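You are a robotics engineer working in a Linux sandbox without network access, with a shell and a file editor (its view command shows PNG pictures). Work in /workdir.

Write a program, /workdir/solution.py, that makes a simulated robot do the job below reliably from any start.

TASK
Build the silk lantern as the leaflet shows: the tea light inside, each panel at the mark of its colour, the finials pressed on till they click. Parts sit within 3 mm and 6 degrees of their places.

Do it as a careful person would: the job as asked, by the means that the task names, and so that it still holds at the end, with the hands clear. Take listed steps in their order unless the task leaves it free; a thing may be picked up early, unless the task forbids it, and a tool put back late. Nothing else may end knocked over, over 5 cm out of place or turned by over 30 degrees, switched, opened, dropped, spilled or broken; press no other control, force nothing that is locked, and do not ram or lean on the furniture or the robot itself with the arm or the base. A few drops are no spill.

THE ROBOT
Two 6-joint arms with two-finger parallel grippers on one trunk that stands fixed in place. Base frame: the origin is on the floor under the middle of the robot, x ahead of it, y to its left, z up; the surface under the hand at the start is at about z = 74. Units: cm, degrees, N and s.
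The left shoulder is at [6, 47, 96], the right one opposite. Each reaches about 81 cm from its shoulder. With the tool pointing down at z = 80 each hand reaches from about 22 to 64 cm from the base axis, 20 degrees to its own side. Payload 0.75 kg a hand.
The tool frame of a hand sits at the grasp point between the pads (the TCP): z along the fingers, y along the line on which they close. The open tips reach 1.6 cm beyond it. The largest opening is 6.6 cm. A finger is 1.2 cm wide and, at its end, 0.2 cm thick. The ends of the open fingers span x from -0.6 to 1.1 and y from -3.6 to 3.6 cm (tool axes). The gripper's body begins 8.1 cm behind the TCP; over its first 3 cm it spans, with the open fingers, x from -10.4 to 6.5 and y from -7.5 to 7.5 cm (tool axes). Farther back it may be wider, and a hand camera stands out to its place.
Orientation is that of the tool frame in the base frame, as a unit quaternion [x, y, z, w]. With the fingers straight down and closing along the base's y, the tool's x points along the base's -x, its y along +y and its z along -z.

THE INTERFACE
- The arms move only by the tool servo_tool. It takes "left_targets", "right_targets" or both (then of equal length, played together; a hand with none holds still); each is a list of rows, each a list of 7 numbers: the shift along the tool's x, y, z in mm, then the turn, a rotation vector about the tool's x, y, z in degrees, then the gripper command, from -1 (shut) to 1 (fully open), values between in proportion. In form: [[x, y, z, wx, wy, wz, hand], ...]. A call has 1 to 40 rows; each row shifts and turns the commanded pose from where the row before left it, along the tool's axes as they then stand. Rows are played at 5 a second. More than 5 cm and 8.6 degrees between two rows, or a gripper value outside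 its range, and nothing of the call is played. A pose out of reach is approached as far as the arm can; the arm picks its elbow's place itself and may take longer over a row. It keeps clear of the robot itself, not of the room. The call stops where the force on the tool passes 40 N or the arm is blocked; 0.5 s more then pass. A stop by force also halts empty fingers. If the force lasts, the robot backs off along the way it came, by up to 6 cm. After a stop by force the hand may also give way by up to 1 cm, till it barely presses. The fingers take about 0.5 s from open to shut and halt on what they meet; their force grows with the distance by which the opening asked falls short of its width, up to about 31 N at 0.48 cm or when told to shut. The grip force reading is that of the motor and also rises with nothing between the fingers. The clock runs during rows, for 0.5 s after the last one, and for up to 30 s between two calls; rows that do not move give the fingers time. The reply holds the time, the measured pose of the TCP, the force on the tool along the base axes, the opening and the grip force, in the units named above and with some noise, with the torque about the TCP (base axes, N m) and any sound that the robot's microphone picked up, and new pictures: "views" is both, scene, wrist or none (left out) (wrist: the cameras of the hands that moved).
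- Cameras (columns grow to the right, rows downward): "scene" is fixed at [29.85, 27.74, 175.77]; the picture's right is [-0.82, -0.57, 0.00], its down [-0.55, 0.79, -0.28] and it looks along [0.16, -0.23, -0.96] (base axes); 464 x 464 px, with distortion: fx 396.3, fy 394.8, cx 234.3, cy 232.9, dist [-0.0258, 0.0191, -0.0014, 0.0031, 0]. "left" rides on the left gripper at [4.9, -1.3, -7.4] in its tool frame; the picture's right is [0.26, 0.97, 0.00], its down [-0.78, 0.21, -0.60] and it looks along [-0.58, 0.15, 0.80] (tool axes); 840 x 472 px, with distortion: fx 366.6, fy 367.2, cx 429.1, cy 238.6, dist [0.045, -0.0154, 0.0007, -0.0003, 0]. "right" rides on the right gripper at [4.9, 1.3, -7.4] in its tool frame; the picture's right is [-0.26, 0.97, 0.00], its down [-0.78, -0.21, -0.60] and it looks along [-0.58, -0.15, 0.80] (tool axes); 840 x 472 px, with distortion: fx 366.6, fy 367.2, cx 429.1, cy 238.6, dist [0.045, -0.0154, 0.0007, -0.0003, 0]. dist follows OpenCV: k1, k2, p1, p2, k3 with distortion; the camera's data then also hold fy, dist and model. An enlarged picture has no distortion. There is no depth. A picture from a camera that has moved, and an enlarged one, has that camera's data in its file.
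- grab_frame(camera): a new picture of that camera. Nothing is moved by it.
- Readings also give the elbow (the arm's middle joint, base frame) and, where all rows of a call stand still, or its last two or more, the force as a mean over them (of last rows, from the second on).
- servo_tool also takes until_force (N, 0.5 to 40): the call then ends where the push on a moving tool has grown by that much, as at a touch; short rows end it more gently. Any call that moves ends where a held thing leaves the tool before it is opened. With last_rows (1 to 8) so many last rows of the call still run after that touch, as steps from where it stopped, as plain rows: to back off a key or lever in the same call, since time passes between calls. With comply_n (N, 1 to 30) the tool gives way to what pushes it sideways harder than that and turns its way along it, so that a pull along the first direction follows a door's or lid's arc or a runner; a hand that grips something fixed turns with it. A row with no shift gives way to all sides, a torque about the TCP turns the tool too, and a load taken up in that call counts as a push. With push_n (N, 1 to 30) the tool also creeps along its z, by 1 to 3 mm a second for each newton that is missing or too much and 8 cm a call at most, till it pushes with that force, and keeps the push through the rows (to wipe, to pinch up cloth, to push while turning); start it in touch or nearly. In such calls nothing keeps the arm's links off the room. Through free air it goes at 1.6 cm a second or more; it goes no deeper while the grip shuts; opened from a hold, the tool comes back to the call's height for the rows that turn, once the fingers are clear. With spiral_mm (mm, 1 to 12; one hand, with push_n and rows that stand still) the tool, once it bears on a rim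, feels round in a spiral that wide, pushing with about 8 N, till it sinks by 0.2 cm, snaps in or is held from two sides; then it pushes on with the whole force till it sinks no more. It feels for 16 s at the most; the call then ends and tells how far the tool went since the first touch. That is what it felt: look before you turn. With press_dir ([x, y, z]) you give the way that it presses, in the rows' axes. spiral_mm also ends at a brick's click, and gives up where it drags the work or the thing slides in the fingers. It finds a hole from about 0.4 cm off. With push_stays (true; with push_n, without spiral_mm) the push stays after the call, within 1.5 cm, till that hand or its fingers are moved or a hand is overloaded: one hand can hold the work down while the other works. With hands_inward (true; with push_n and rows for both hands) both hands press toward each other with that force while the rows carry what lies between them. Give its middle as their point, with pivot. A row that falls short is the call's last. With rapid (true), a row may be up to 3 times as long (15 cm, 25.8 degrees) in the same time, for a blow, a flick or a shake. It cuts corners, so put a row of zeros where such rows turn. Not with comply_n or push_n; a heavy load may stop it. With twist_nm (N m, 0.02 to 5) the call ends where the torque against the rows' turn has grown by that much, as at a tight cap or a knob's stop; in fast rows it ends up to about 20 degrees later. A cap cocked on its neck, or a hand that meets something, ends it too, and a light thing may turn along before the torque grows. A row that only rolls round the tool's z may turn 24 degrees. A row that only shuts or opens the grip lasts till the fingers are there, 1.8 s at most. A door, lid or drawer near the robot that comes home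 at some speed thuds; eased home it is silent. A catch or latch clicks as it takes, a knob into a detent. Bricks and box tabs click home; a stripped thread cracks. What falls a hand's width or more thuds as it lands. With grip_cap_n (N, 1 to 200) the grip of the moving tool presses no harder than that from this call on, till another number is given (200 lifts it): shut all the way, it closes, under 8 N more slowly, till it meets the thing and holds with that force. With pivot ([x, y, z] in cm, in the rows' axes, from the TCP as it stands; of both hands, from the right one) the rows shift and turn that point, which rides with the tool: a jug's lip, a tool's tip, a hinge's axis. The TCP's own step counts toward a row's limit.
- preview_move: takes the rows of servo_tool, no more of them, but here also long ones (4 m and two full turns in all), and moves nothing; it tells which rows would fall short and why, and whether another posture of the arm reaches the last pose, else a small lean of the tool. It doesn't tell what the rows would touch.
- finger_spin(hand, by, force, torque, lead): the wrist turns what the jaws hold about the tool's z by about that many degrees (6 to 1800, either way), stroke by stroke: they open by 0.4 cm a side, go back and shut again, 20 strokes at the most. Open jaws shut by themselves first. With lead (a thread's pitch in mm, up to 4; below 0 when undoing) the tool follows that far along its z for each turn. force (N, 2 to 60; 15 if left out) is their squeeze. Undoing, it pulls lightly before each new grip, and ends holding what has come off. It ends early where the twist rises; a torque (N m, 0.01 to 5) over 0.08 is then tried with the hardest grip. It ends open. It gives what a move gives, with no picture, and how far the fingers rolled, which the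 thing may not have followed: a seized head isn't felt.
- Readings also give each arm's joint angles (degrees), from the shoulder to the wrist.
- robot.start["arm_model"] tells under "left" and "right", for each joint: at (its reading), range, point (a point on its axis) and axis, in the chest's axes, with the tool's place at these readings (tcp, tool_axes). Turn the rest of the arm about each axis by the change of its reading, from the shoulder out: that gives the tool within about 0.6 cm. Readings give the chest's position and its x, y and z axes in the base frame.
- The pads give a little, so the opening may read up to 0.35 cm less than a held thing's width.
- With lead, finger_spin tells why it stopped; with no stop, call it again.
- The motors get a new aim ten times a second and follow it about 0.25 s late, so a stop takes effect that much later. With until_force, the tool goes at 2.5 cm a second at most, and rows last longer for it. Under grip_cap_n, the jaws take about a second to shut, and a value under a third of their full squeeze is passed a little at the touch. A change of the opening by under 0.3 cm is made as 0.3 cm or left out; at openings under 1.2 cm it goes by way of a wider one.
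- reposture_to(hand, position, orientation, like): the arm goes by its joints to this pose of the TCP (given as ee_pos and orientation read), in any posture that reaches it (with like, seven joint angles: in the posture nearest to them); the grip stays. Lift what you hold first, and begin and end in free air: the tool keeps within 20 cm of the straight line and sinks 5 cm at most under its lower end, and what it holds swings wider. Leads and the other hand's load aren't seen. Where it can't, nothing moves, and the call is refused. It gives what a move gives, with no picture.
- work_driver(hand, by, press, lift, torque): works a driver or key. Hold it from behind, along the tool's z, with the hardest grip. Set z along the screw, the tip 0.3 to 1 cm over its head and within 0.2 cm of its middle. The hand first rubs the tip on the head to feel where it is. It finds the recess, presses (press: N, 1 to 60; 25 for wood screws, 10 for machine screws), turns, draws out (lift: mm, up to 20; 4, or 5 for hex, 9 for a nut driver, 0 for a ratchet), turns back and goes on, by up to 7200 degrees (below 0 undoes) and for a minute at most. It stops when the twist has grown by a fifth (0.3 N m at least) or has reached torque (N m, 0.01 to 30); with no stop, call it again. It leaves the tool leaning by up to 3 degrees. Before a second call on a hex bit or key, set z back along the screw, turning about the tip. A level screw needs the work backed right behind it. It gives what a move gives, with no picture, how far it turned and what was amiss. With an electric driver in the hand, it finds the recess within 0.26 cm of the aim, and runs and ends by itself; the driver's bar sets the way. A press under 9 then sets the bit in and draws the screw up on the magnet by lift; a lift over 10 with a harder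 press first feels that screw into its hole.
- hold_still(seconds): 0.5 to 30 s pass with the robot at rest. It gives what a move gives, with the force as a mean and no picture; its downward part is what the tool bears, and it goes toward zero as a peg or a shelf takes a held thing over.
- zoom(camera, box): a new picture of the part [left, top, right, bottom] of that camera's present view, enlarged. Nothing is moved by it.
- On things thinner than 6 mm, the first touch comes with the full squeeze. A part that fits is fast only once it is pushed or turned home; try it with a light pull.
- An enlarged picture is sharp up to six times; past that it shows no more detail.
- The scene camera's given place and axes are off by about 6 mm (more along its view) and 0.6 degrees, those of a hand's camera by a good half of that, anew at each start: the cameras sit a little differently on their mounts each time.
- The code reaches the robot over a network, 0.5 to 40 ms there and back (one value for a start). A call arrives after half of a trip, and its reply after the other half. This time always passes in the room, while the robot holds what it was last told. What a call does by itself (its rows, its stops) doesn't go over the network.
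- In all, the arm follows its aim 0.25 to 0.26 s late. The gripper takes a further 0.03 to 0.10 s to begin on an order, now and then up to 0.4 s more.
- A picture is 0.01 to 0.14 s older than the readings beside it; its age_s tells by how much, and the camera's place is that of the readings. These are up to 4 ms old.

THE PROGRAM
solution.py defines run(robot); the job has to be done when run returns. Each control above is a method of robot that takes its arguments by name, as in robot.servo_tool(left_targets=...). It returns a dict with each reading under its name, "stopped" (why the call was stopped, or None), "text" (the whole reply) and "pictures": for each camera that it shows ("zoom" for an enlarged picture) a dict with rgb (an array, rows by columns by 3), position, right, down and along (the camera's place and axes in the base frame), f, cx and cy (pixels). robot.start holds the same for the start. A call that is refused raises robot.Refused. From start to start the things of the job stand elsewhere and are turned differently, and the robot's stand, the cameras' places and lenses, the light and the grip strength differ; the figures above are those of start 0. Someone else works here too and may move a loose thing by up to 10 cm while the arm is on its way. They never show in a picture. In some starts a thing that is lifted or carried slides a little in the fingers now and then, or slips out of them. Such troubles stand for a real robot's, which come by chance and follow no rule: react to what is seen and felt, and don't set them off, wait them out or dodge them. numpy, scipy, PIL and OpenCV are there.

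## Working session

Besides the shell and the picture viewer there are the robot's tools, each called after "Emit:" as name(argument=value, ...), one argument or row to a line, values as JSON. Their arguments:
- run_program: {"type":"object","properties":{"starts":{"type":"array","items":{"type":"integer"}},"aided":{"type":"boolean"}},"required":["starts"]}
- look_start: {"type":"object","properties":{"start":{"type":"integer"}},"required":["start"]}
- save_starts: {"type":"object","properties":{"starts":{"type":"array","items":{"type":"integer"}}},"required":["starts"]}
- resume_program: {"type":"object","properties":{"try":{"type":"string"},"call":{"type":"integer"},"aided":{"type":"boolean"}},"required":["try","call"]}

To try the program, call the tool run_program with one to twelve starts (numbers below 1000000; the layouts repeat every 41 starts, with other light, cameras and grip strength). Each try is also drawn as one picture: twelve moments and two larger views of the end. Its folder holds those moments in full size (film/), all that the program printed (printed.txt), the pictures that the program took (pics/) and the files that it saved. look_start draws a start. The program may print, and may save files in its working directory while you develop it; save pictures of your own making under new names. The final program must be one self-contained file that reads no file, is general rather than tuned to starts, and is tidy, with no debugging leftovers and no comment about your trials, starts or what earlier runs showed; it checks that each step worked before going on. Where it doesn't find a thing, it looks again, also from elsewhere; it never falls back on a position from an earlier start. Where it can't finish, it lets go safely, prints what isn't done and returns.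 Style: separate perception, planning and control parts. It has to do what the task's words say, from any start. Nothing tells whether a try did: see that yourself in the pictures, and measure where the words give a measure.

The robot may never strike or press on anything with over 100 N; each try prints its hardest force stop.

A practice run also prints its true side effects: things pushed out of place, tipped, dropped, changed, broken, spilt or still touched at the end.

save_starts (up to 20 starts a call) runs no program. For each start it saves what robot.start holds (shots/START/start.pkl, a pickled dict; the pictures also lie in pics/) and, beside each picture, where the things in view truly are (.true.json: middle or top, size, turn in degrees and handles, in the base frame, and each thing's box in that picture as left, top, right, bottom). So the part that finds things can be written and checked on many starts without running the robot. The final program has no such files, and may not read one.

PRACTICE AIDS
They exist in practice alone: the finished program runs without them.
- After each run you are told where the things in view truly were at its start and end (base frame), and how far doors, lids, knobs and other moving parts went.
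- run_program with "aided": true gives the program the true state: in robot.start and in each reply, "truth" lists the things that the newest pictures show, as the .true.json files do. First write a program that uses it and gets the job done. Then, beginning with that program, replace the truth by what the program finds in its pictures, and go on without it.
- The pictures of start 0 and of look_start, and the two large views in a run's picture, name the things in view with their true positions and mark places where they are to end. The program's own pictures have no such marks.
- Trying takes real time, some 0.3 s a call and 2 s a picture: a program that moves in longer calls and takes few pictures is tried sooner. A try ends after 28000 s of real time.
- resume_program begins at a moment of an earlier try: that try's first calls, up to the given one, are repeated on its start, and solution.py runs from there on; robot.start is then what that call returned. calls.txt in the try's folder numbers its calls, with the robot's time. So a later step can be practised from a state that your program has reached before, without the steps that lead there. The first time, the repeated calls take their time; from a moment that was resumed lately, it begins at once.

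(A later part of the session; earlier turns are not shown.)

```bash
cd /workdir && cat src/c_perception.py src/d_scene.py
```

```text
# =============================================================================
# Perception
# =============================================================================

# Materials by log red/green, log green/blue and log brightness against the table: mean and spread.
FEATURES = np.array([[1, -1, 0], [0, 1, -1], BRIGHT], np.float32)
MATERIALS = {"table": ((0, 0, -.05), (.022, .022, .3)), "finger": ((.1, -.03, -1.2), (.03, .03, .2)),
             "brown": ((.34, .12, -.53), (.05, .045, .2)), "wood": ((.28, .26, -.15), (.06, .06, .3)),
             "shade": ((.34, .3, -1.1), (.09, .12, .25)), "gold": ((.31, .69, -.28), (.06, .11, .3)),
             "white": ((.12, -.02, .3), (.04, .04, .2)), "flame": ((.27, .38, -.07), (.06, .08, .25)),
             "yellow": ((.22, 1.08, -.3), (.07, .22, .35)), "red": ((1.2, -.1, -.7), (.22, .12, .35)),
             "blue": ((-.39, -.6, -.5), (.12, .12, .35)), "black": ((.14, -.05, -1.2), (.05, .05, .3))}


class View:
    """One picture of a hand camera. Points are given in the camera's frame."""

    BINS = 8

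    def __init__(self, picture):
        self.rgb = picture["rgb"]
        self.height, self.width = self.rgb.shape[:2]
        self.focal = np.array([picture["f"], picture.get("fy", picture["f"])])
        self.centre = np.array([picture["cx"], picture["cy"]]) - .5
        self.dist = np.array(picture.get("dist", np.zeros(5)), float)
        self.linear = (65535 * (np.arange(256) / 255) ** 2.2).astype(np.uint16)[self.rgb]
        self.hidden = np.zeros((self.height, self.width), np.uint8)
        self.reference = self.colour = self.distances = None

    def log_rgb(self):
        return np.log(cv2.GaussianBlur(self.rgb.astype(np.float32), (0, 0), 1.) + 12)

    def project(self, points):
        k1, k2, p1, p2, _ = self.dist
        depth = np.maximum(points[..., 2], .3)
        x, y = points[..., 0] / depth, points[..., 1] / depth
        r2 = np.minimum(x * x + y * y, 2.)
        gain = 1 + r2 * (k1 + r2 * k2)
        bent = np.stack([x * gain + 2 * p1 * x * y + p2 * (r2 + 2 * x * x),
                         y * gain + p1 * (r2 + 2 * y * y) + 2 * p2 * x * y], axis=-1)
        return bent * self.focal + self.centre

    def jacobian(self, points, origin):
        """Pixels per step of the body that carries the points, shape (n, 2, 6)."""
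        shifts = (self.project(points[:, None] + 1e-3 * np.eye(3)) - self.project(points)[:, None]) / 1e-3
        shifts = shifts.transpose(0, 2, 1)
        return np.concatenate([shifts, np.cross((points - origin)[:, None], shifts)], axis=2)

    def cover(self, points):
        hull = cv2.convexHull(np.clip(self.project(points), -5000, 5000).astype(np.int32))
        cv2.fillConvexPoly(self.hidden, hull, 1)
        cv2.polylines(self.hidden, [hull], True, 1, 9)

    def read(self, image, pixels):
        columns = np.clip(pixels[..., 0] + .5, 0, self.width - 1).astype(int)
        rows = np.clip(pixels[..., 1] + .5, 0, self.height - 1).astype(int)
        return image[rows, columns]

    def shows(self, pixels):
        inside = np.all((pixels > 3) & (pixels < [self.width - 4, self.height - 4]), axis=-1)
        return inside & (self.read(self.hidden, pixels) == 0)

    def balance(self, reference, finger_pixels):
        """Measures colours against the table's; if that is not known, the fingers tell it roughly."""
        features, reaches = cv2.transform(self.log_rgb(), FEATURES), (.025,)
        if reference is None:
            reference = np.median(self.read(features, finger_pixels), axis=0) - MATERIALS["finger"][0]
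            reaches = (.06, .03, .025)
        for reach in reaches:
            sample = features[::4, ::4][self.hidden[::4, ::4] == 0]
            sample = sample[np.all(np.abs(sample - reference) < (reach, reach, .7), axis=1)]
            if len(sample) > 600:
                reference = np.median(sample, axis=0)
        self.reference = reference.astype(np.float32)
        self.colour = (features - self.reference).astype(np.float16)

    def material(self, name, pixels=None):
        """How much some pixels, or all of them, look like the material, from 0 to 1."""
        if name.startswith("not "):
            return 1 - self.material(name[4:], pixels)
        mean, spread = np.array(MATERIALS[name], np.float32)
        away = ((self.colour if pixels is None else self.read(self.colour, pixels)) - mean) / spread
        return 1 / (1 + (np.einsum("...i,...i", away, away) / 5) ** 3)

    def pixels_of(self, name):
        return (self.material(name) > .5) & (self.hidden == 0)

    def rays(self, pixels):
        matrix = np.array([[self.focal[0], 0, self.centre[0]], [0, self.focal[1], self.centre[1]], [0, 0, 1]])
        flat = cv2.undistortPoints(pixels[:, None].astype(float), matrix, self.dist)[:, 0]
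        return np.c_[flat, np.ones(len(flat))]

    def edge_distances(self):
        """For each of several directions, the distance to the nearest edge, in quarter pixels."""
        if self.distances is None:
            log = self.log_rgb()
            dx, dy = (cv2.Sobel(log, cv2.CV_32F, *order, scale=1000 / 8) for order in ((1, 0), (0, 1)))
            edges = (cv2.Canny(dx.astype(np.int16), dy.astype(np.int16), 14, 30, L2gradient=True) > 0)
            edges &= self.hidden == 0
            doubled = np.arctan2(2 * (dx * dy)[edges].sum(1), (dx * dx - dy * dy)[edges].sum(1))
            maps = np.ones((self.BINS, self.height, self.width), np.uint8)
            for k in range(self.BINS):
                maps[k][edges] = np.abs(wrapped(doubled / 2 - k * np.pi / self.BINS, np.pi)) > 22 * DEG
            self.distances = np.array([cv2.convertScaleAbs(np.minimum(cv2.distanceTransform(m, cv2.DIST_L2, 3), 99), alpha=4)
                                       for m in maps])
        return self.distances

    def find_edges(self, pixels, normals, keys, reach):
        """The offset of the best edge near each pixel along its normal, and its contrast."""
        offsets = np.arange(-np.ceil(reach) - 3, np.ceil(reach) + 3.1, .5)
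        tangents = normals[:, ::-1] * [1, -1]
        line = pixels[:, None] + offsets[:, None] * normals[:, None]
        profile = np.mean([cv2.remap(self.linear, (line + along * tangents[:, None]).astype(np.float32),
                                     None, cv2.INTER_LINEAR, borderMode=cv2.BORDER_REPLICATE)
                           for along in (-1.5, -.5, .5, 1.5)], axis=0) / 65535
        slope = gaussian_filter1d(profile, 1.5, axis=1, order=1)
        level = gaussian_filter1d(profile, 3., axis=1) + .012
        relative, keyed = slope / level, np.any(keys, axis=1)[:, None]
        contrast = np.where(keyed, np.einsum("nkc,nc->nk", relative, keys), norm(relative, axis=2) / 3 ** .5)
        peaks = (contrast >= np.roll(contrast, 1, axis=1)) & (contrast >= np.roll(contrast, -1, axis=1))
        merit = np.sqrt(np.maximum(contrast, 0)) * np.exp(-(offsets / reach) ** 2)
        merit *= peaks & (np.abs(offsets) <= reach + .5)
        best, rows = np.clip(merit.argmax(axis=1), 4, len(offsets) - 5), np.arange(len(pixels))
        # Blur acts on linear light, so that is where the edge's exact place is taken from.
        direction = np.where(keyed, keys, relative[rows, best]) / level[rows, best]
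        rise = np.einsum("nkc,nc->nk", slope, direction)
        near = best[:, None] + np.arange(-2, 3)
        top = near[rows, rise[rows[:, None], near].argmax(axis=1)]
        before, peak, after = rise[rows, top - 1], rise[rows, top], rise[rows, top + 1]
        fraction = np.clip(.5 * (before - after) / np.minimum(before - 2 * peak + after, -1e-9), -1, 1)
        return offsets[top] + .5 * fraction, np.where(merit.max(axis=1) > 0, contrast[rows, best], 0)


def blocked(eye, points, boxes, shrink):
    """Which points lie behind one of the boxes, seen from the eye."""
    rays = points - eye
    rays = np.where(np.abs(rays) < 1e-9, 1e-9, rays)[:, None]
    half = boxes[:, 1] - shrink
    first, second = (boxes[:, 0] - half - eye) / rays, (boxes[:, 0] + half - eye) / rays
    enter, leave = np.minimum(first, second).max(axis=2), np.maximum(first, second).min(axis=2)
    return np.any((enter < leave) & (enter < 1) & (leave > 0), axis=1)


Fit = namedtuple("Fit", "pose information pull seen matched")


class Fitter:
    """Fits one shape to one view. Poses are in the camera's frame."""

    FLOOR = np.r_[[.008] * 3, [.04 * DEG] * 3]
    SHRINK = .35, .014

    def __init__(self, view, shape, others=()):
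        self.view, self.shape, self.others = view, shape, others

    def in_sight(self, points, own_pose=None):
        """Which of some points nothing hides."""
        clear = self.view.shows(self.view.project(points)) & (points[:, 2] > 1.5)
        bodies = [(boxes, pose, -.04) for boxes, pose in self.others]
        if own_pose is not None and len(self.shape.boxes) and not self.shape.round:
            bodies.append((self.shape.boxes, own_pose, .04))
        for boxes, pose, shrink in bodies:
            back = inverse(pose)
            clear[clear] = ~blocked(back[:3, 3], carry(back, points[clear]), boxes, shrink)
        return clear

    def likeness(self, poses, exact=False):
        """How well the colours agree at each of the poses, and what share of the spots is in sight."""
        view, shape = self.view, self.shape
        turned = poses[:, :3, :3].transpose(0, 2, 1)
        points = shape.spot @ turned + poses[:, None, :3, 3]
        pixels = view.project(points)
        facing = np.sum(points * (shape.facing @ turned), axis=2) <= 0
        shown = self.in_sight(points.reshape(-1, 3)).reshape(facing.shape) if exact else view.shows(pixels)
        shown &= facing
        scores = []
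        for material in np.unique(shape.material):
            these = shape.material == material
            values = view.material(material, pixels[:, these]) * shown[:, these]
            scores.append((values.sum(axis=1) + .25) / (shown[:, these].sum(axis=1) + .5))
        return np.prod(scores, axis=0) ** (1 / len(scores)), shown.sum(axis=1) / facing.sum(axis=1)

    def samples(self, pose):
        """The edge samples to be seen, their keys, and the pixels of edge each stands for."""
        shape = self.shape
        sight = inverse(pose)[:3, 3] - shape.point
        front1, front2 = np.sum(sight * shape.face1, axis=1) > 0, np.sum(sight * shape.face2, axis=1) > 0
        index = np.flatnonzero((front1 != front2) | (front1 & shape.crease))
        index = index[self.in_sight(carry(pose, shape.point[index]), pose)]
        ends = [self.view.project(carry(pose, shape.point[index] + sign * shape.length[index, None]
                                        * shape.tangent[index] / 2)) for sign in (1, -1)]
        lengths = norm(ends[0] - ends[1], axis=1)
        strides = np.floor(np.cumsum(np.minimum(lengths, 3)) / 3)
        keep = np.diff(strides, prepend=0) > 0
        index, lengths = index[keep], np.maximum(lengths[keep], 3)
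        flat = np.all(shape.face1[index] == shape.face2[index], axis=1)
        keyed = flat | (front1 != front2)[index]
        return index, shape.key[index] * keyed[:, None], lengths

    def traces(self, pose, index):
        """Pixels, edge normals (towards the keyed side) and Jacobians of some samples."""
        points = carry(pose, self.shape.point[index])
        jacobian = self.view.jacobian(points, pose[:3, 3])
        tangents, sides = (np.einsum("nij,nj->ni", jacobian[:, :, :3], vectors[index] @ pose[:3, :3].T)
                           for vectors in (self.shape.tangent, self.shape.side))
        normals = tangents[:, ::-1] * [1, -1] / (norm(tangents, axis=1, keepdims=True) + 1e-9)
        normals *= np.where(np.sum(normals * sides, axis=1) < 0, -1, 1)[:, None]
        return self.view.project(points), normals, jacobian

    def search(self, prior, spread, rng):
        """A few poses within the prior's spread at which the outline lies on edges."""
        index, _, lengths = self.samples(prior)
        if len(index) < 6:
            return []
        index = index[np.searchsorted(np.cumsum(lengths), (np.arange(130) + .5) / 130 * lengths.sum())]
        _, _, jacobian = self.traces(prior, index)
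        root = np.linalg.cholesky(spread + 1e-10 * np.eye(6))
        pixels_per_sigma, axes = np.linalg.svd((jacobian @ root).reshape(-1, 6) / len(index) ** .5,
                                               full_matrices=False)[1:]
        if pixels_per_sigma[0] < 1.2:
            return [prior]
        root = root @ axes.T
        cloud = rng.normal(size=(int(np.clip(400 * pixels_per_sigma[0], 1200, 6000)), 6)) * 1.3
        blur = max(2., .45 * pixels_per_sigma[0])
        while True:
            scores = self.chamfer(prior, index, cloud @ root.T, blur) - .004 * np.sum(cloud ** 2, axis=1)
            cloud = cloud[np.argsort(-scores)]
            leaders = cloud[distinct(cloud[:400] * pixels_per_sigma, blur, 40)]
            if blur < 1.6:
                break
            blur *= .62
            jitter = np.minimum(blur / (pixels_per_sigma + 1e-9), .6)
            parents = leaders[(rng.random(1000) ** 2 * len(leaders)).astype(int)]
            cloud = np.vstack([leaders, parents + rng.normal(size=parents.shape) * jitter * .7])
        leaders = leaders[distinct(leaders * pixels_per_sigma, 3., 3)]
        return [prior] + [nudged(prior, root @ leader) for leader in leaders]

    def chamfer(self, pose, index, steps, blur):
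        """How well the samples lie on edges of their direction after each of the steps."""
        view, normals = self.view, self.traces(pose, index)[1]
        bins = np.round(np.arctan2(normals[:, 1], normals[:, 0]) / np.pi * view.BINS).astype(int) % view.BINS
        turns = Rotation.from_rotvec(steps[:, 3:]).as_matrix() @ pose[:3, :3]
        points = self.shape.point[index] @ turns.transpose(0, 2, 1) + (pose[:3, 3] + steps[:, :3])[:, None]
        pixels = view.project(points.astype(np.float32))
        columns = np.clip(pixels[..., 0] + .5, 0, view.width - 1).astype(int)
        rows = np.clip(pixels[..., 1] + .5, 0, view.height - 1).astype(int)
        closeness = 1 / (1 + (view.edge_distances()[bins, rows, columns] / (4 * blur)) ** 2)
        return np.where(view.shows(pixels), closeness, .3).mean(axis=1)

    def refine(self, pose, prior, spread):
        """Pulls the shape onto the nearest edges. A seventh unknown is by how much all of them seem shifted inward."""
        stiffness = np.pad(np.linalg.inv(spread + 1e-10 * np.eye(6)), (0, 1))
        shrinking = np.hypot(self.SHRINK[0], self.SHRINK[1] * self.view.focal[0] / max(pose[2, 3], 5))
        for stage, reach in enumerate((3.5, 2.5, 2., 1.5)):
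            if stage in (0, 2):
                index, keys, lengths = self.samples(pose)
                if len(index) < 6:
                    return None
            pixels, normals, jacobian = self.traces(pose, index)
            offsets, contrast = self.view.find_edges(pixels, normals, keys, reach)
            rows = np.c_[np.einsum("ni,nij->nj", normals, jacobian), np.ones(len(index))]
            trust = contrast ** 2 / (contrast ** 2 + .012 ** 2)
            away, step = np.r_[step_between(prior, pose), 0], np.zeros(7)
            for tolerance in (reach, .6 * reach, .45 * reach):
                weights = trust / (1 + ((offsets - rows @ step) / tolerance) ** 2) ** 2
                # The samples of one line share their bias, so a long line counts for little more.
                shared = np.bincount(self.shape.line[index], weights)[self.shape.line[index]]
                weights /= .4 ** 2 + shared * .2 ** 2
                information, pull = (rows.T * weights) @ rows, (rows.T * weights) @ offsets
                information[6, 6] += shrinking ** -2
                step = np.linalg.solve(information + stiffness, pull - stiffness @ away)
            pose = nudged(pose, step[:6])
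        hits = trust * np.exp(-.5 * ((offsets - rows @ step) / .8) ** 2)
        self.debug = pixels, hits, offsets - rows @ step, index, contrast
        reduce = np.c_[np.eye(6), -information[:6, 6] / information[6, 6]]
        information, pull = reduce @ information[:, :6], reduce @ (pull - information @ step)
        soften = np.linalg.inv(2 * np.eye(6) + information * self.FLOOR ** 2)
        return Fit(pose, soften @ information, soften @ pull, lengths.sum(), hits @ lengths / lengths.sum())

    def locate(self, prior, spread, rng):
        """The best fit within the prior's spread, or None if too little would be in sight."""
        stiffness = np.linalg.inv(spread + 1e-10 * np.eye(6))

        def merit(fit):
            away = step_between(prior, fit.pose)
            return fit.matched - .004 * away @ stiffness @ away

        fits = [self.refine(pose, prior, spread) for pose in self.search(prior, spread, rng)]
        return max(filter(None, fits), key=merit, default=None)


def distinct(points, spacing, most):
    """Indices of the first points that keep the spacing from those before them."""
    free, chosen = np.ones(len(points), bool), []
    while free.any() and len(chosen) < most:
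        chosen.append(free.argmax())
        free &= norm(points - points[chosen[-1]], axis=1) > spacing
    return chosen


def doubt(shift, angle, offset=(0, 0, 0)):
    """The covariance of a pose that lies at `offset` from a point known to so many cm and degrees."""
    root = lever(offset) * np.r_[np.broadcast_to(shift, 3), np.broadcast_to(angle, 3) * DEG]
    return root @ root.T


class Node:
    """A pose that the filter estimates, relative to its parent or else to the robot's base."""

    def __init__(self, scene):
        self.scene, self.parent, self.local = scene, None, np.eye(4)
        self.block = slice(6 * len(scene.nodes), 6 * len(scene.nodes) + 6)
        scene.nodes.append(self)
        scene.covariance = np.pad(scene.covariance, (0, 6))

    def pose(self):
        return self.parent.pose() @ self.local if self.parent else self.local

    def jacobian(self):
        """The step of the pose for a step of the filter's state."""
        if self.parent:
            rotation = self.parent.pose()[:3, :3]
            jacobian = lever(rotation @ self.local[:3, 3]) @ self.parent.jacobian()
        else:
            rotation, jacobian = np.eye(3), np.zeros((6, len(self.scene.covariance)))
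        jacobian[:, self.block] = both_axes(rotation)
        return jacobian

    def correct(self, step):
        self.local = nudged(self.local, step)

    def fade(self, keep):
        self.scene.covariance[self.block] *= keep
        self.scene.covariance[:, self.block] *= keep

    def loosen(self, spread):
        self.scene.covariance[self.block, self.block] += spread

    def reset(self, parent, local, spread):
        self.parent, self.local = parent, local
        self.fade(0)
        self.loosen(spread)


class Thing(Node):
    """A part of the lantern. Its slack is how far it may shift without being lost from sight.

    It is settled once it has clicked home or further parts have been built onto it.
    """

    def __init__(self, scene, name, kind, shape):
        super().__init__(scene)
        self.name, self.kind, self.shape = name, kind, shape
        self.known = self.studied = self.settled = self.clicked = False
        self.slack = self.last_seen = self.seat = None
        self.insertions = self.presses = 0

    def put(self, parent, local, spread, slack):
        """Enters a pose. A round thing's turn about its own axis is left alone."""
        keep = np.eye(6)
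        keep[3:, 3:] -= self.shape.round * np.outer(local[:3, 2], local[:3, 2])
        self.reset(parent, local, keep @ spread @ keep)
        self.known, self.slack = True, keep @ slack @ keep

    def forget(self):
        self.known, self.studied, self.last_seen = False, False, self.centre()

    def centre(self):
        return carry(self.pose(), self.shape.middle)


class Limb(Node):
    """An arm's readings and their errors: an offset in each joint, a little flex, the camera's mount."""

    OFFSETS = np.array([1., .7, .7, 2.2, 1.5, 3.]) * DEG
    FLEX = doubt(.08, .2)

    def __init__(self, scene, name, start):
        super().__init__(scene)
        self.name, self.kinematics = name, Kinematics(name)
        self.offsets, self.joints = np.zeros(6), None
        self.loosen(np.diag(self.OFFSETS ** 2))
        self.tool, self.camera, self.fingers = Node(scene), Node(scene), Node(scene)
        self.tool.reset(self, np.eye(4), self.FLEX)
        self.fingers.reset(self.tool, np.eye(4), doubt(.03, .1))
        picture = start["pictures"][name]
        axes = Rotation.from_matrix(np.array([picture[axis] for axis in ("right", "down", "along")]).T)
        mount = inverse(self.read_pose(start)) @ pose_of(picture["position"], axes.as_matrix())
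        self.camera.reset(self.tool, mount, doubt(.35, .3))
        self.read(start)

    def read_pose(self, reply):
        return pose_of(reply[self.name + "_ee_pos"],
                       Rotation.from_quat(reply[self.name + "_orientation"]).as_matrix())

    def read(self, reply):
        """Takes the joint angles from a reply; they and the pose are both rounded, so both are used."""
        rough = self.kinematics.from_readings(reply[self.name + "_joint angles"])
        pose, jacobian = self.kinematics.chain(rough)
        weights = np.diag(doubt(.005, .04)) ** -.5
        self.assume(rough + np.linalg.lstsq(
            np.vstack([jacobian * weights[:, None], np.eye(6) / (.03 * DEG)]),
            np.r_[step_between(pose, self.read_pose(reply)) * weights, np.zeros(6)], rcond=None)[0])
        self.gap = reply[self.name + "_finger_gap"]
        self.force = np.array(reply.get(self.name + "_mean force", reply[self.name + "_wrist_force"]))

    def assume(self, joints):
        """The farther the joints go, the less is known of the flex."""
        if self.joints is not None:
            keep = np.exp(-np.abs(joints - self.joints) @ [1, 1, 1, .5, .5, .3] / (60 * DEG))
            self.tool.local = between(np.eye(4), self.tool.local, keep)
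            self.tool.fade(keep)
            self.tool.loosen(self.FLEX * (1 - keep ** 2))
        self.joints = joints

    def pose(self):
        return self.kinematics.tool(self.joints + self.offsets)

    def jacobian(self):
        jacobian = np.zeros((6, len(self.scene.covariance)))
        jacobian[:, self.block] = self.kinematics.chain(self.joints + self.offsets)[1]
        return jacobian

    def correct(self, step):
        self.offsets = self.offsets + step

    def joints_for(self, poses):
        """The joint readings at which the tool truly has these poses."""
        return self.kinematics.solve(poses @ inverse(self.tool.local)) - self.offsets

    def bearings(self, tool=None):
        """The level directions away from the shoulder and around it at a tool pose, and the distance."""
        away = ((self.tool.pose() if tool is None else tool)[:3, 3] - self.kinematics.shoulder) * (1, 1, 0)
        return away / norm(away), np.cross(EZ, away) / norm(away), norm(away)

    def above(self, tool, height):
        """A pose over another and a little outward, from which shoulder and elbow both go down to it."""
        return shifted(tool, EZ * height + self.bearings(tool)[0] * (.08 + .08 * min(height, 2.5)))

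    def tool_at(self, joints):
        return self.kinematics.tool(joints + self.offsets) @ self.tool.local


class Scene:
    """A Kalman filter over the errors of both arms and the poses of all things."""

    def __init__(self, start):
        self.nodes, self.covariance, self.clicked = [], np.zeros((0, 0)), False
        self.limbs = {name: Limb(self, name, start) for name in ("left", "right")}
        post, finial = post_shape(), finial_shape()
        self.base = Thing(self, "base", "base", base_shape())
        self.light = Thing(self, "tea light", "light", light_shape())
        self.posts = [Thing(self, "post", "post", post) for _ in range(4)]
        self.panels = {colour: Thing(self, colour + " panel", "panel", panel_shape(colour))
                       for colour in COLOURS}
        self.frame = Thing(self, "top frame", "frame", frame_shape())
        self.finials = [Thing(self, "finial", "finial", finial) for _ in range(4)]
        self.things = [node for node in self.nodes if isinstance(node, Thing)]

    def read(self, reply):
        for limb in self.limbs.values():
            limb.read(reply)
        self.clicked |= any(sound in str(reply.get("heard")) for sound in ("snap", "click"))

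    @contextmanager
    def supposing(self):
        """Whatever is learnt within this block is forgotten after it."""
        covariance, states = self.covariance.copy(), [dict(vars(node)) for node in self.nodes]
        yield
        self.covariance = covariance
        for node, state in zip(self.nodes, states):
            vars(node).update(state)

    def known(self):
        return [thing for thing in self.things if thing.known and (thing.parent is not self.base or self.base.known)]

    def held(self, limb):
        return [thing for thing in self.known() if thing.parent is limb.tool]

    def holder(self, thing):
        return next((limb for limb in self.limbs.values() if thing.known and thing.parent is limb.tool), None)

    def offset(self, thing, seat):
        """How far a part on the base is beside a seat, above it and turned against it."""
        steps = np.array([step_between(seat, thing.local @ turned) for turned in thing.shape.symmetries])
        step = steps[norm(steps[:, 3:], axis=1).argmin()]
        return norm(step[:2]), step[2], norm(step[3:5] if thing.shape.round else step[3:])

    def sits(self, thing, seat):
        """A part that is home is guided from the sides and cannot sink, so its height tells the most."""
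        allowed = (2, 2, np.pi) if thing.settled else (.55, .33, 5.5 * DEG)
        return thing.known and thing.parent is self.base and np.all(np.less(self.offset(thing, seat), allowed))

    def is_seated(self, thing):
        return any(self.sits(thing, seat) for seat in SEATS.get(thing.kind, ()))

    def free_seats(self, kind):
        return [seat for seat in SEATS[kind]
                if not any(self.sits(thing, seat) for thing in self.things if thing.kind == kind)]

    def relative(self, camera, node):
        """A node's pose in a camera's frame, and its Jacobian."""
        eye, pose = camera.pose(), node.pose()
        jacobian = node.jacobian() - lever(pose[:3, 3] - eye[:3, 3]) @ camera.jacobian()
        return inverse(eye) @ pose, both_axes(eye[:3, :3].T) @ jacobian

    def expect(self, camera, node):
        pose, jacobian = self.relative(camera, node)
        return pose, jacobian @ self.covariance @ jacobian.T

    def leeway(self, camera, node, movers):
        """The doubt that is added to a node's pose if some things may have shifted."""
        jacobian = self.relative(camera, node)[1]
        return sum(jacobian[:, each.block] @ each.slack @ jacobian[:, each.block].T for each in movers)

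    def surprise(self, camera, node, fit):
        """Chi-square of a fit against what was expected."""
        pose, spread = self.expect(camera, node)
        away = step_between(pose, fit.pose)
        return away @ np.linalg.solve(np.eye(6) + fit.information @ spread, fit.information) @ away

    def absorb(self, camera, node, fit):
        total = np.zeros(len(self.covariance))
        for _ in range(3):
            pose, jacobian = self.relative(camera, node)
            across = self.covariance @ jacobian.T
            gain = across @ np.linalg.inv(np.eye(6) + fit.information @ jacobian @ across)
            step = gain @ (fit.information @ (step_between(pose, fit.pose) + jacobian @ total) + fit.pull)
            for each in self.nodes:
                each.correct((step - total)[each.block])
            total = step
        self.covariance -= gain @ fit.information @ across.T
        self.covariance = (self.covariance + self.covariance.T) / 2

    def solids(self, but=()):
        """The boxes and poses of all known things and of both hands. A settled part is taken to be on its seat."""
        solids = [(thing.shape.boxes, self.base.pose() @ thing.seat if thing.settled else thing.pose())
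                  for thing in self.known() if thing not in but]
        return solids + [(Gripper.boxes(limb.gap), limb.tool.pose())
                         for limb in self.limbs.values() if limb not in but]
```

```bash
cd /workdir && cat src/e_eyes.py src/g_control.py
```

```text
def lying(height, radius, tip=90):
    """The pose of a turned or square part on its side, its middle over the origin."""
    return pose_of(EZ * radius) @ spin(EY, tip * DEG) @ pose_of(-EZ * height / 2)


# The ways in which a thing may rest on the table or on a board: the pose, the doubt in its height
# and in its tilt, and a handicap for the unusual ones.
Rest = namedtuple("Rest", "pose height tilt odds", defaults=(0,))
FLAT, SEATED = Rest(np.eye(4), .02, .1), Rest(np.eye(4), .3, 1.5)
RAISED = pose_of(EZ * BOARD_THICK / 2)
RESTS = {"base": [FLAT],
         "light": [Rest(RAISED, .5, 14), Rest(RAISED @ lying(1.9, 1.9), .5, 10, -.06)],
         "post": [Rest(RAISED, .4, .1), Rest(RAISED @ lying(POST_HEIGHT, 1.1), .5, 5, -.04)],
         "panel": [Rest(pose_of(EZ * BOARD_THICK), .05, 2)],
         "frame": [Rest(pose_of(EZ * 2), .2, 1), Rest(RAISED, .5, 4, -.04)],
         "finial": [Rest(RAISED, .4, .1), Rest(RAISED @ lying(2.1, .9), .4, 4, -.03),
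                    Rest(RAISED @ lying(2.1, 1.2, 125), .3, 12, -.06)]}
Trial = namedtuple("Trial", "score pose rest fits")
CONFIRMED = {"panel": .68}
WORK_AREA = np.array([(18, -58), (72, 58)])


def flat_poses(cloud, z):
    """Poses from rows of x, y and yaw."""
    poses = np.tile(np.eye(4), (len(cloud), 1, 1))
    poses[:, :3, :3] = Rotation.from_rotvec(np.outer(cloud[:, 2], EZ)).as_matrix()
    poses[:, :2, 3], poses[:, 2, 3] = cloud[:, :2], z
    return poses


def table_grid(spacing, z=TABLE):
    axes = [np.arange(low, high, spacing) for low, high in WORK_AREA.T]
    return np.stack(np.meshgrid(*axes, [z], indexing="ij"), axis=-1)[:, :, 0]


class Eyes:
    """Turns pictures into knowledge of the scene."""

    CELL = .5

    def __init__(self, scene):
        self.scene, self.rng = scene, np.random.default_rng(0)
        self.lenses, self.table_views = {}, []
        self.marks = np.zeros((4, len(COLOURS)))

    def view(self, limb, picture):
        """Prepares a picture; the open fingers in the first one tell how the camera is mounted."""
        view, scene, first = View(picture), self.scene, self.lenses.get(limb.name)
        view.limb, view.joints, view.confirms = limb, limb.joints, set()
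        if not first:
            fitter = Fitter(view, Gripper.shape(limb.gap))
            fit = fitter.locate(*scene.expect(limb.camera, limb.fingers), self.rng)
            if fit and fit.matched > .7:
                scene.absorb(limb.camera, limb.fingers, fit)
            self.lenses[limb.name] = view
        tool = inverse(limb.camera.local)
        for side in (1, -1):
            for sections in (Gripper.FINGER, Gripper.KNUCKLE):
                view.cover(carry(tool, Gripper.corners(sections, limb.gap, side)))
        fingers = [(.8, side * (limb.gap / 2 + .3), z) for side in (1, -1) for z in (0, -1, -2)]
        view.balance(first and first.reference, view.project(carry(tool, fingers)))
        self.table_views.append((limb, limb.joints, np.packbits(view.pixels_of("table"), axis=1)))
        return view

    @contextmanager
    def back_to(self, view):
        """Within this block the arm is taken to stand as it did for the picture."""
        now = view.limb.joints
        view.limb.assume(view.joints)
        yield
        view.limb.assume(now)

    def fitter(self, view, thing):
        back = inverse(view.limb.camera.pose())
        return Fitter(view, thing.shape, [(boxes, back @ pose)
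                                          for boxes, pose in self.scene.solids(but=(thing, view.limb))])

    def measure(self, view, thing, movers=()):
        """The fit of a thing near its expected pose; False if it is not there, None if that cannot be told.

        The movers are the things that may have shifted, and the thing with them.
        """
        scene, camera, fitter = self.scene, view.limb.camera, self.fitter(view, thing)
        prior, spread = scene.expect(camera, thing)
        seen, leeway = fitter.samples(prior)[2].sum(), scene.leeway(camera, thing, movers)
        ample = seen > 25 + 16 * thing.shape.radius
        if not ample and (seen < 50 or not movers):
            return None
        fit = fitter.locate(prior, spread + .02 * leeway, self.rng)
        if ample and movers and (not fit or fit.matched < .7 or scene.surprise(camera, thing, fit) > 16):
            wide = fitter.locate(prior, spread + leeway, self.rng)
            if wide and (not fit or wide.matched > fit.matched + .03 + 15 / seen):
                fit = wide
        self.note(view, thing, fitter, fit)
        if not fit or fit.matched + min(fitter.likeness(fit.pose[None], True)[0][0] - .5, 0) / 2 < .5:
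            return False if ample else None
        surprise = scene.surprise(camera, thing, fit)
        if movers and surprise > 16:
            # A jump is believed only if the edges lie clearly better there than part of the way.
            pose = between(prior, fit.pose, 3 / surprise ** .5)
            cautious = fitter.refine(pose, pose, np.zeros((6, 6)))
            if cautious and cautious.matched > fit.matched - .03 - 15 / seen:
                fit = fit._replace(pose=pose, pull=0 * fit.pull)
            elif ample:
                for mover in movers:
                    mover.loosen(mover.slack)
            else:
                return None
        if ample:
            view.confirms.add(thing)
        return fit

    def note(self, view, thing, fitter, fit):
        pass

    def track(self, view, thing):
        """Refines a known thing's pose. False if it is not there, None if the view cannot tell."""
        base = self.scene.base
        fit = self.measure(view, thing, [thing] + [base] * (thing.parent is base and base not in view.confirms))
        if fit:
            self.accept(view, thing, fit)
        return fit and True

    def accept(self, view, thing, fit):
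        self.scene.absorb(view.limb.camera, thing, fit)
        if thing is self.scene.base:
            fitter = self.fitter(view, thing)
            for votes, quarter in zip(self.marks, QUARTERS):
                points = carry(fit.pose @ quarter, [(6.45, y, PLATE_TOP + .03) for y in np.linspace(-1.4, 1.4, 5)])
                pixels = view.project(points[fitter.in_sight(points, fit.pose)])
                votes += [view.material(colour, pixels).sum() for colour in COLOURS]

    def mark_colours(self):
        """The colour on each side of the base, or None while that is in doubt."""
        orders = sorted(itertools.permutations(range(4)), key=lambda order: -self.marks[range(4), order].sum())
        lead = self.marks[range(4), orders[0]].sum() - self.marks[range(4), orders[1]].sum()
        return [COLOURS[k] for k in orders[0]] if lead > 3 else None

    def guesses(self, view, thing, rest, most):
        """A few poses of a thing at rest at which its colours agree with the picture."""
        fitter, shape, rng, count = self.fitter(view, thing), thing.shape, self.rng, 3000
        eye, anchor = view.limb.camera.pose(), shape.material[0]
        rows, columns = np.nonzero(view.pixels_of(anchor))
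        if len(rows) < 5:
            return []
        chosen = rng.integers(len(rows), size=count)
        rays = view.rays(np.c_[columns[chosen], rows[chosen]]) @ eye[:3, :3].T
        spots = carry(rest.pose, shape.spot[rng.choice(np.flatnonzero(shape.material == anchor), count)])
        yaws = rng.uniform(0, 2 * np.pi, count)
        hits = eye[:3, 3] + rays * ((TABLE + spots[:, 2] - eye[2, 3]) / np.minimum(rays[:, 2], -.3))[:, None]
        cloud = np.c_[(hits - Rotation.from_rotvec(np.outer(yaws, EZ)).apply(spots))[:, :2], yaws]
        sizes = max(1, shape.radius / 7) * np.array([1, 1, 1 / (norm(spots[:, :2], axis=1).max() + .3)])
        for jitter, children in ((.5, 25), (.25, 25), (.1, 3), (0, 0)):
            cloud = cloud[np.all((cloud[:, :2] > WORK_AREA[0]) & (cloud[:, :2] < WORK_AREA[1]), axis=1)]
            if not len(cloud):
                return []
            poses = flat_poses(cloud, TABLE) @ rest.pose
            scores, shown = fitter.likeness(inverse(eye) @ poses, exact=not children)
            scores *= np.minimum(shown / .75, 1)
            order = np.argsort(-scores)[:1500]
            leaders = cloud[order[distinct(cloud[order, :2], .6, 50)]]
            if children:
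                brood = np.repeat(leaders, children, axis=0)
                cloud = np.vstack([leaders, brood + rng.normal(size=brood.shape) * jitter * sizes])
        order = order[scores[order] > .55]
        return poses[order[distinct(cloud[order, :2], 1.8, most)]]

    def lay(self, thing, pose, rest):
        """Enters a thing at a guessed pose."""
        if rest is SEATED:
            return self.seat(thing, inverse(self.scene.base.pose()) @ pose)
        turning = 3 + 20 / thing.shape.radius
        offset = pose[:3, 3] - carry(pose, thing.shape.middle)
        thing.put(None, pose, doubt((.6, .6, rest.height), (rest.tilt, rest.tilt, turning), offset),
                  doubt((.4, .4, rest.height / 2), (rest.tilt / 2, rest.tilt / 2, turning / 2), offset))

    def seat(self, thing, seat):
        """Enters a part as sitting on the base."""
        thing.seat = seat
        thing.put(self.scene.base, seat, doubt((.05, .05, .08), (.4, .4, 1.5)), doubt((.1, .1, .4), (1.5, 1.5, 3)))

    def agreement(self, thing, pose, views):
        """How far the colours in all pictures bear out a guess; negative if they tell against it."""
        centre, radius = pose_of(carry(pose, thing.shape.middle)), thing.shape.radius
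        cloud = self.rng.normal(size=(80, 3)) * (.35, .35, .3 / radius) * max(1, radius / 6)
        poses, total, weight = centre @ flat_poses(cloud, 0) @ inverse(centre) @ pose, 0, 1
        for view in views:
            with self.back_to(view):
                fitter, seen = self.fitter(view, thing), inverse(view.limb.camera.pose()) @ poses
            scores, shown = fitter.likeness(seen)
            (score,), (shown,) = fitter.likeness(seen[[np.argmax(scores * np.minimum(shown, .75))]], exact=True)
            total, weight = total + shown ** 2 * (score - .45), weight + shown ** 2
        return total / weight

    def examine(self, thing, pose, rest, views, agreement):
        """Tries a guess: it scores by how well the outline matches in two views, and by its colours."""
        fits, misses = [], 0
        with self.scene.supposing():
            self.lay(thing, pose, rest)
            for view in views:
                with self.back_to(view):
                    fit = self.measure(view, thing)
                    if fit and fit.matched > .55 and self.scene.surprise(view.limb.camera, thing, fit) < 25:
                        self.scene.absorb(view.limb.camera, thing, fit)
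                        fits.append((view, fit))
                    elif fit is not None:
                        misses += 1
                if len(fits) > 2 or misses > 2 * len(fits):
                    break
            pose = thing.pose()
        return Trial((sum(sorted(fit.matched for _, fit in fits)[-2:]) + agreement) / 2, pose, rest, fits)

    def sweep(self, thing, near, views):
        """Tries all directions in which a thing may lie on its side near a pose."""
        centre = carry(near, thing.shape.middle)
        agreement = self.agreement(thing, near, views)
        views = sorted(views, key=lambda view: norm((view.limb.tool_at(view.joints) @ view.limb.camera.local)[:3, 3] - centre))
        return [self.examine(thing, flat_pose(*centre[:2], TABLE, yaw * DEG) @ rest.pose, rest, views, agreement + rest.odds)
                for rest in RESTS[thing.kind][1:] for yaw in range(0, 360, 30)]

    def find(self, things, views, thorough=False):
        """Looks all over some pictures for things of one shape whose poses are unknown.

        The places of promising guesses that could not be confirmed are returned.
        """
        thing, guesses, trials = things[0], [], []
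        for rest, view in itertools.product(RESTS[thing.kind], views):
            with self.back_to(view):
                poses = self.guesses(view, thing, rest, len(things) + 1)
            guesses += [(self.agreement(thing, pose, views) + rest.odds, pose, rest, view) for pose in poses
                        if not self.is_taken(thing, pose)]
        if thing.kind in SEATS and self.scene.base.known:
            poses = [self.scene.base.pose() @ seat for seat in self.scene.free_seats(thing.kind)]
            guesses += [(self.agreement(thing, pose, views), pose, SEATED, views[-1]) for pose in poses]
        if thing is self.scene.base and thing.last_seen is not None:
            guesses.append((.3, thing.pose(), FLAT, views[-1]))
        for agreement, guess, rest, view in sorted(guesses, key=lambda entry: -entry[0]):
            centre = carry(guess, thing.shape.middle)
            nearby = [trial.score for trial in trials if trial.rest is rest
                      and norm(centre - carry(trial.pose, thing.shape.middle)) < 1.5]
            if agreement > .05 and len(trials) < 3 + 5 * len(things) and len(nearby) < 3 and max(nearby, default=0) < .9:
                trials.append(self.examine(thing, guess, rest, sorted(views, key=lambda other: other is not view), agreement))
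        best = max(trials, key=lambda trial: trial.score, default=None)
        if thorough and best and best.score < 1:
            trials += self.sweep(thing, best.pose, views)
        trials.sort(key=lambda trial: -trial.score)
        self.trials = thing, trials
        for trial in trials:
            thing = next((each for each in things if not each.known), None)
            if thing and trial.score > CONFIRMED.get(thing.kind, .8) and (
                    trial.rest is SEATED or not self.is_taken(thing, trial.pose)):
                self.adopt(thing, trial)
        missing = [each for each in things if not each.known]
        return [carry(trial.pose, missing[0].shape.middle) for trial in trials
                if missing and not self.is_taken(missing[0], trial.pose)][:len(missing) + 1]

    def adopt(self, thing, trial):
        """Enters a thing that was found. The base is turned so that its marks are where they were."""
        self.lay(thing, trial.pose, trial.rest)
        marks, self.marks = self.marks, np.zeros_like(self.marks)
        for view, fit in trial.fits:
            with self.back_to(view):
                self.accept(view, thing, fit)
        quarters = np.argmax([np.sum(np.roll(self.marks, -k, axis=0) * marks) for k in range(4)])
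        thing.local = thing.local @ QUARTERS[quarters]
        self.marks = marks + np.roll(self.marks, -quarters, axis=0)

    def is_taken(self, thing, pose):
        """Whether the middle of a thing at that pose would lie within another thing."""
        centre = carry(pose, thing.shape.middle)
        return any(np.all(np.abs(carry(inverse(other.pose()), centre) - other.shape.middle)
                          < np.abs(other.shape.point - other.shape.middle).max(axis=0) + (.6, .6, 1.2))
                   for other in self.scene.known())

    def read_cells(self, cells, points):
        index = np.round((points[..., :2] - WORK_AREA[0]) / self.CELL).astype(int).clip(0, np.array(cells.shape) - 1)
        return cells[index[..., 0], index[..., 1]]

    def bare_table(self):
        """The cells of the work area in which the bare table top was seen."""
        cells = table_grid(self.CELL)
        bare = np.zeros(cells.shape[:2], np.uint8)
        for limb, joints, packed in self.table_views:
            lens, table = self.lenses[limb.name], np.unpackbits(packed, axis=1)
            points = carry(inverse(limb.tool_at(joints) @ limb.camera.local), cells)
            pixels = lens.project(points)
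            inside = np.all((pixels > 0) & (pixels < (lens.width, lens.height)), axis=-1) & (points[..., 2] > 1)
            bare |= inside & (lens.read(table, pixels) > 0)
        return bare


# =============================================================================
# Control
# =============================================================================

class Arm:
    """Moves one arm. Each joint is commanded ahead of its goal by what its friction holds back."""

    # How far the command leads each joint while that moves down and while it moves up.
    LEADS = np.array([[-.18, -2.3, -.6, -.07, -.27, -.1], [.18, 0, .3, .07, .2, .1]]) * DEG
    WAIST_SLACK = .06 * DEG

    def __init__(self, robot, scene, limb):
        self.robot, self.scene, self.limb = robot, scene, limb
        self.leads, self.senses = self.LEADS.copy(), np.zeros(6, int)
        self.opening, self.command = Gripper.OPEN, limb.joints
        self.adrift = False

    def call(self, control, **arguments):
        try:
            reply = control(**arguments)
        except self.robot.Refused as refusal:
            raise Trouble(f"a move was refused: {refusal}") from None
        self.scene.read(reply)
        return reply

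    def synchronise(self):
        """Makes the robot's commanded pose a known one. Close to the robot's body that has to wait."""
        kinematics, self.command, self.adrift = self.limb.kinematics, self.limb.joints, True
        pose = kinematics.tool(self.command)
        with suppress(Trouble):
            self.call(self.robot.reposture_to, hand=self.limb.name, position=pose[:3, 3].tolist(),
                      orientation=Rotation.from_matrix(pose[:3, :3]).as_quat().tolist(),
                      like=kinematics.to_readings(self.command).tolist())
            self.adrift = False

    def lead(self, joints):
        lead = self.leads[self.senses, range(6)]
        reach = norm(self.limb.kinematics.wrist(self.limb.kinematics.tool(joints))[:2])
        lead[1] -= (reach - 50) * (.045, .015)[self.senses[1]] * DEG
        return lead

    def play(self, commands, **options):
        """Sends joint commands as rows. The reply to the last call is returned."""
        kinematics, steps = self.limb.kinematics, []
        for before, after in zip([self.command, *commands], commands):
            size = np.abs(step_between(kinematics.tool(before), kinematics.tool(after)))
            count = 1 + int(max(norm(size[:3]) / 4.7, norm(size[3:]) / (8.2 * DEG)))
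            steps += list(np.linspace(before, after, count + 1)[1:])
        for first in range(0, len(steps), 40):
            batch = steps[first:first + 40]
            poses = [kinematics.tool(joints) for joints in (self.command, *batch)]
            moves = [inverse(before) @ after for before, after in zip(poses, poses[1:])]
            rows = [np.r_[10 * move[:3, 3], rotvec(move[:3, :3]) / DEG, 2 * self.opening / Gripper.OPEN - 1]
                    for move in moves]
            reply = self.call(self.robot.servo_tool, **{self.limb.name + "_targets": np.round(rows, 7).tolist()}, **options)
            self.command = batch[-1]
            if (reply["stopped"] or any("out of reach" in name for name in reply)
                    or np.abs(self.command - self.limb.joints).max() > 15 * DEG):
                self.synchronise()
                return {**reply, "stopped": reply["stopped"] or "fell short"}
        return reply

    def follow(self, path, carry_on=False, **options):
        """Takes the joints along a path, one posture a row. False if the move was stopped.

        To carry on is to keep the present lead in every joint that does not turn back.
        """
        before = turning_points = self.limb.joints
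        commands, bias = [], carry_on * (self.command - before - self.lead(before))
        for joints in path:
            ahead = (joints - turning_points) * (2 * self.senses - 1)
            reverse = ahead < -.05 * DEG
            self.senses = np.where(reverse, 1 - self.senses, self.senses)
            turning_points = np.where(reverse | (ahead > 0), joints, turning_points)
            bias = np.where(reverse, 0, bias)
            commands.append(joints + self.lead(joints) + bias)
        if self.play(commands, **options)["stopped"]:
            return False
        error = self.command - self.limb.joints - self.lead(self.limb.joints)
        if np.abs(error - bias).max() > 1.2 * DEG:
            self.note("LAG", error / DEG, bias / DEG, self.limb.force)
        if np.abs(error - bias).max() > 3.5 * DEG:
            self.synchronise()
            return False
        error = .6 * np.clip(error, -.6 * DEG, .6 * DEG) * ((self.limb.joints - before) * (2 * self.senses - 1) > .15 * DEG)
        self.leads[self.senses, range(6)] += error
        self.leads[1 - self.senses, range(6)] += error / 2
        return True

    @staticmethod
    def eased(seconds):
        """The parts of a move that are done after each row, with a soft start and end."""
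        count = max(1, int(np.ceil(5 * seconds)))
        times = np.arange(1, count + 1) / count
        return (times + 3 * times * times * (3 - 2 * times)) / 4

    def travel(self, postures, speed=13.):
        """Goes through joint postures, pausing at each of them."""
        path, here = [], self.limb.joints
        for posture in postures:
            step = step_between(self.limb.tool_at(here), self.limb.tool_at(posture))
            seconds = .4 + max(norm(step[:3]) / speed, np.abs(posture - here).max() / (30 * DEG))
            path += [here + part * (posture - here) for part in self.eased(seconds)] + [posture]
            here = posture
        if not self.follow(path):
            raise Trouble("the arm met something on its way")
        if self.adrift:
            self.synchronise()

    def glide(self, goal, speed=4., **options):
        """Moves the tool in a straight line. False if the move was stopped."""
        start = self.limb.tool.pose()
        step = step_between(start, goal)
        parts = self.eased(.2 + (norm(step[:3]) + 10 * norm(step[3:])) / speed)
        path = self.limb.joints_for(np.array([nudged(start, part * step) for part in parts]))
        if np.isnan(path).any():
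            raise Trouble("out of reach")
        return self.follow(path, **options)

    def shift(self, shift, rows=1, **options):
        """Shifts the command without turning it."""
        kinematics = self.limb.kinematics
        start = kinematics.tool(self.command)
        path = kinematics.solve(np.array([shifted(start, shift * (k + 1) / rows) for k in range(rows)]))
        if np.isnan(path).any():
            raise Trouble("out of reach")
        return not self.play(path, **options)["stopped"]

    def hover(self, node, goal, *heights):
        """Takes what rides with the tool through some heights over a pose."""
        tool = goal @ inverse(node.pose()) @ self.limb.tool.pose()
        for k, height in enumerate(heights):
            if not self.glide(self.limb.above(tool, height), carry_on=k > 0):
                raise Trouble("the hand met something")

    def home_in(self, node, goal, tolerance):
        """Lowers what rides with the tool to just over a pose, by small shifts that close the gap.

        The elbow's friction turns a shift outward into a drop inward, so the way leads inward only.
        """
        limb, restarts = self.limb, 0
        for count in range(80):
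            outward, sideways, reach = limb.bearings()
            error = step_between(node.pose(), goal)
            out, side, height = error[:3] @ outward, error[:3] @ sideways, -error[2]
            allowed = tolerance * (1 + restarts / 4 + max(count - 25, 0) / 40)
            aligned = np.hypot(out, side) < allowed
            self.note("home", np.r_[out * 10, side * 10, height * 10, error[3:] / DEG].round(1))
            if aligned and -.1 < height < .22:
                return height
            give = .7 * max((limb.kinematics.wrist(limb.tool.pose())[2]) / reach, 0)
            if height < .08 or out > .8 * allowed + give * (height - .15) or norm(error[3:]) > (1 + restarts / 3) * DEG:
                restarts += 1
                self.hover(node, goal, 2.5, 1.3)
                continue
            descent = np.clip(height - (.12 if aligned else .35) + 2 * min(out, 0), 0, .25)
            slack = max(self.WAIST_SLACK - np.sign(side) * (self.command - limb.joints)[0], 0) * reach
            self.shift(outward * np.clip(.7 * out, -.12, give * descent) - EZ * descent
                       + sideways * (.8 * side + np.sign(side) * slack * (abs(side) > allowed / 2)))
        raise Trouble("the hand does not settle")

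    def reach(self, goal):
        """Lowers the tool from just over a pose onto it, or till it touches; it need not hit the pose exactly."""
        least = np.inf
        for _ in range(6):
            error, least = step_between(self.limb.tool.pose(), goal)[:3], min(least, self.limb.force[2])
            self.note("reach", (error * 10).round(1), self.limb.force)
            if error[2] > -.08 or self.limb.force[2] > max(least + 6, 9):
                return
            outward = self.limb.bearings()[0]
            error -= outward * (max(error @ outward, 0) + .3 * min(error @ outward, 0))
            if not self.shift(error * (.8, .8, .8 if error[2] > -.3 else .55), 2):
                raise Trouble("the hand met something")

    def stroke(self, depth, speed=1., **options):
        """Moves the command straight down, and tells how far the tool has followed."""
        start = self.limb.tool.pose()
        self.shift(-EZ * depth, 1 + int(abs(depth) / speed * 5), **options)
        return (start - self.limb.tool.pose())[2, 3]

    def feel_around(self):
        """Feels in a small spiral for where the held part goes down, under a light push."""
        down = -self.limb.kinematics.tool(self.command)[2, :3]
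        if not self.play([self.command] * 3, push_n=8, spiral_mm=5, press_dir=down.tolist())["stopped"]:
            self.synchronise()

    def press(self, force, steps):
        """Pushes down till a click is heard, and eases off again.

        Only a straight push snaps a part home, and the joints' friction adds a push to the side.
        So the hand rocks inward and outward as far as the part gives.
        """
        start, sense, rocked = self.limb.tool.pose(), -1, 0
        outward, sideways, _ = self.limb.bearings()
        for _ in range(steps):
            drift = (self.limb.tool.pose() - start)[:3, 3]
            self.note("press", np.r_[drift @ outward, drift @ sideways, drift[2], rocked] * 10, np.r_[self.limb.force @ outward, self.limb.force @ sideways, self.limb.force[2]], self.scene.clicked)
            if self.scene.clicked or norm(drift) > .8:
                break
            if sense * (drift @ outward + .04) > .08 or sense * rocked > 1.5 or -sense * self.limb.force @ outward > 17:
                sense = -sense
            rocked += .2 * sense
            down = np.clip((force - self.limb.force[2]) / 10, -.2, .3)
            if not self.shift(.2 * sense * outward - .6 * (drift @ sideways) * sideways - down * EZ, 2):
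                break
        self.ease_off()

    def ease_off(self):
        self.glide(self.limb.tool.pose())

    def note(self, *words):
        pass

    def grip(self, opening, **options):
        self.opening = opening
        self.play([self.command] * 2, **options)

    def picture(self):
        return self.play([self.command], views="wrist")["pictures"][self.limb.name]
```

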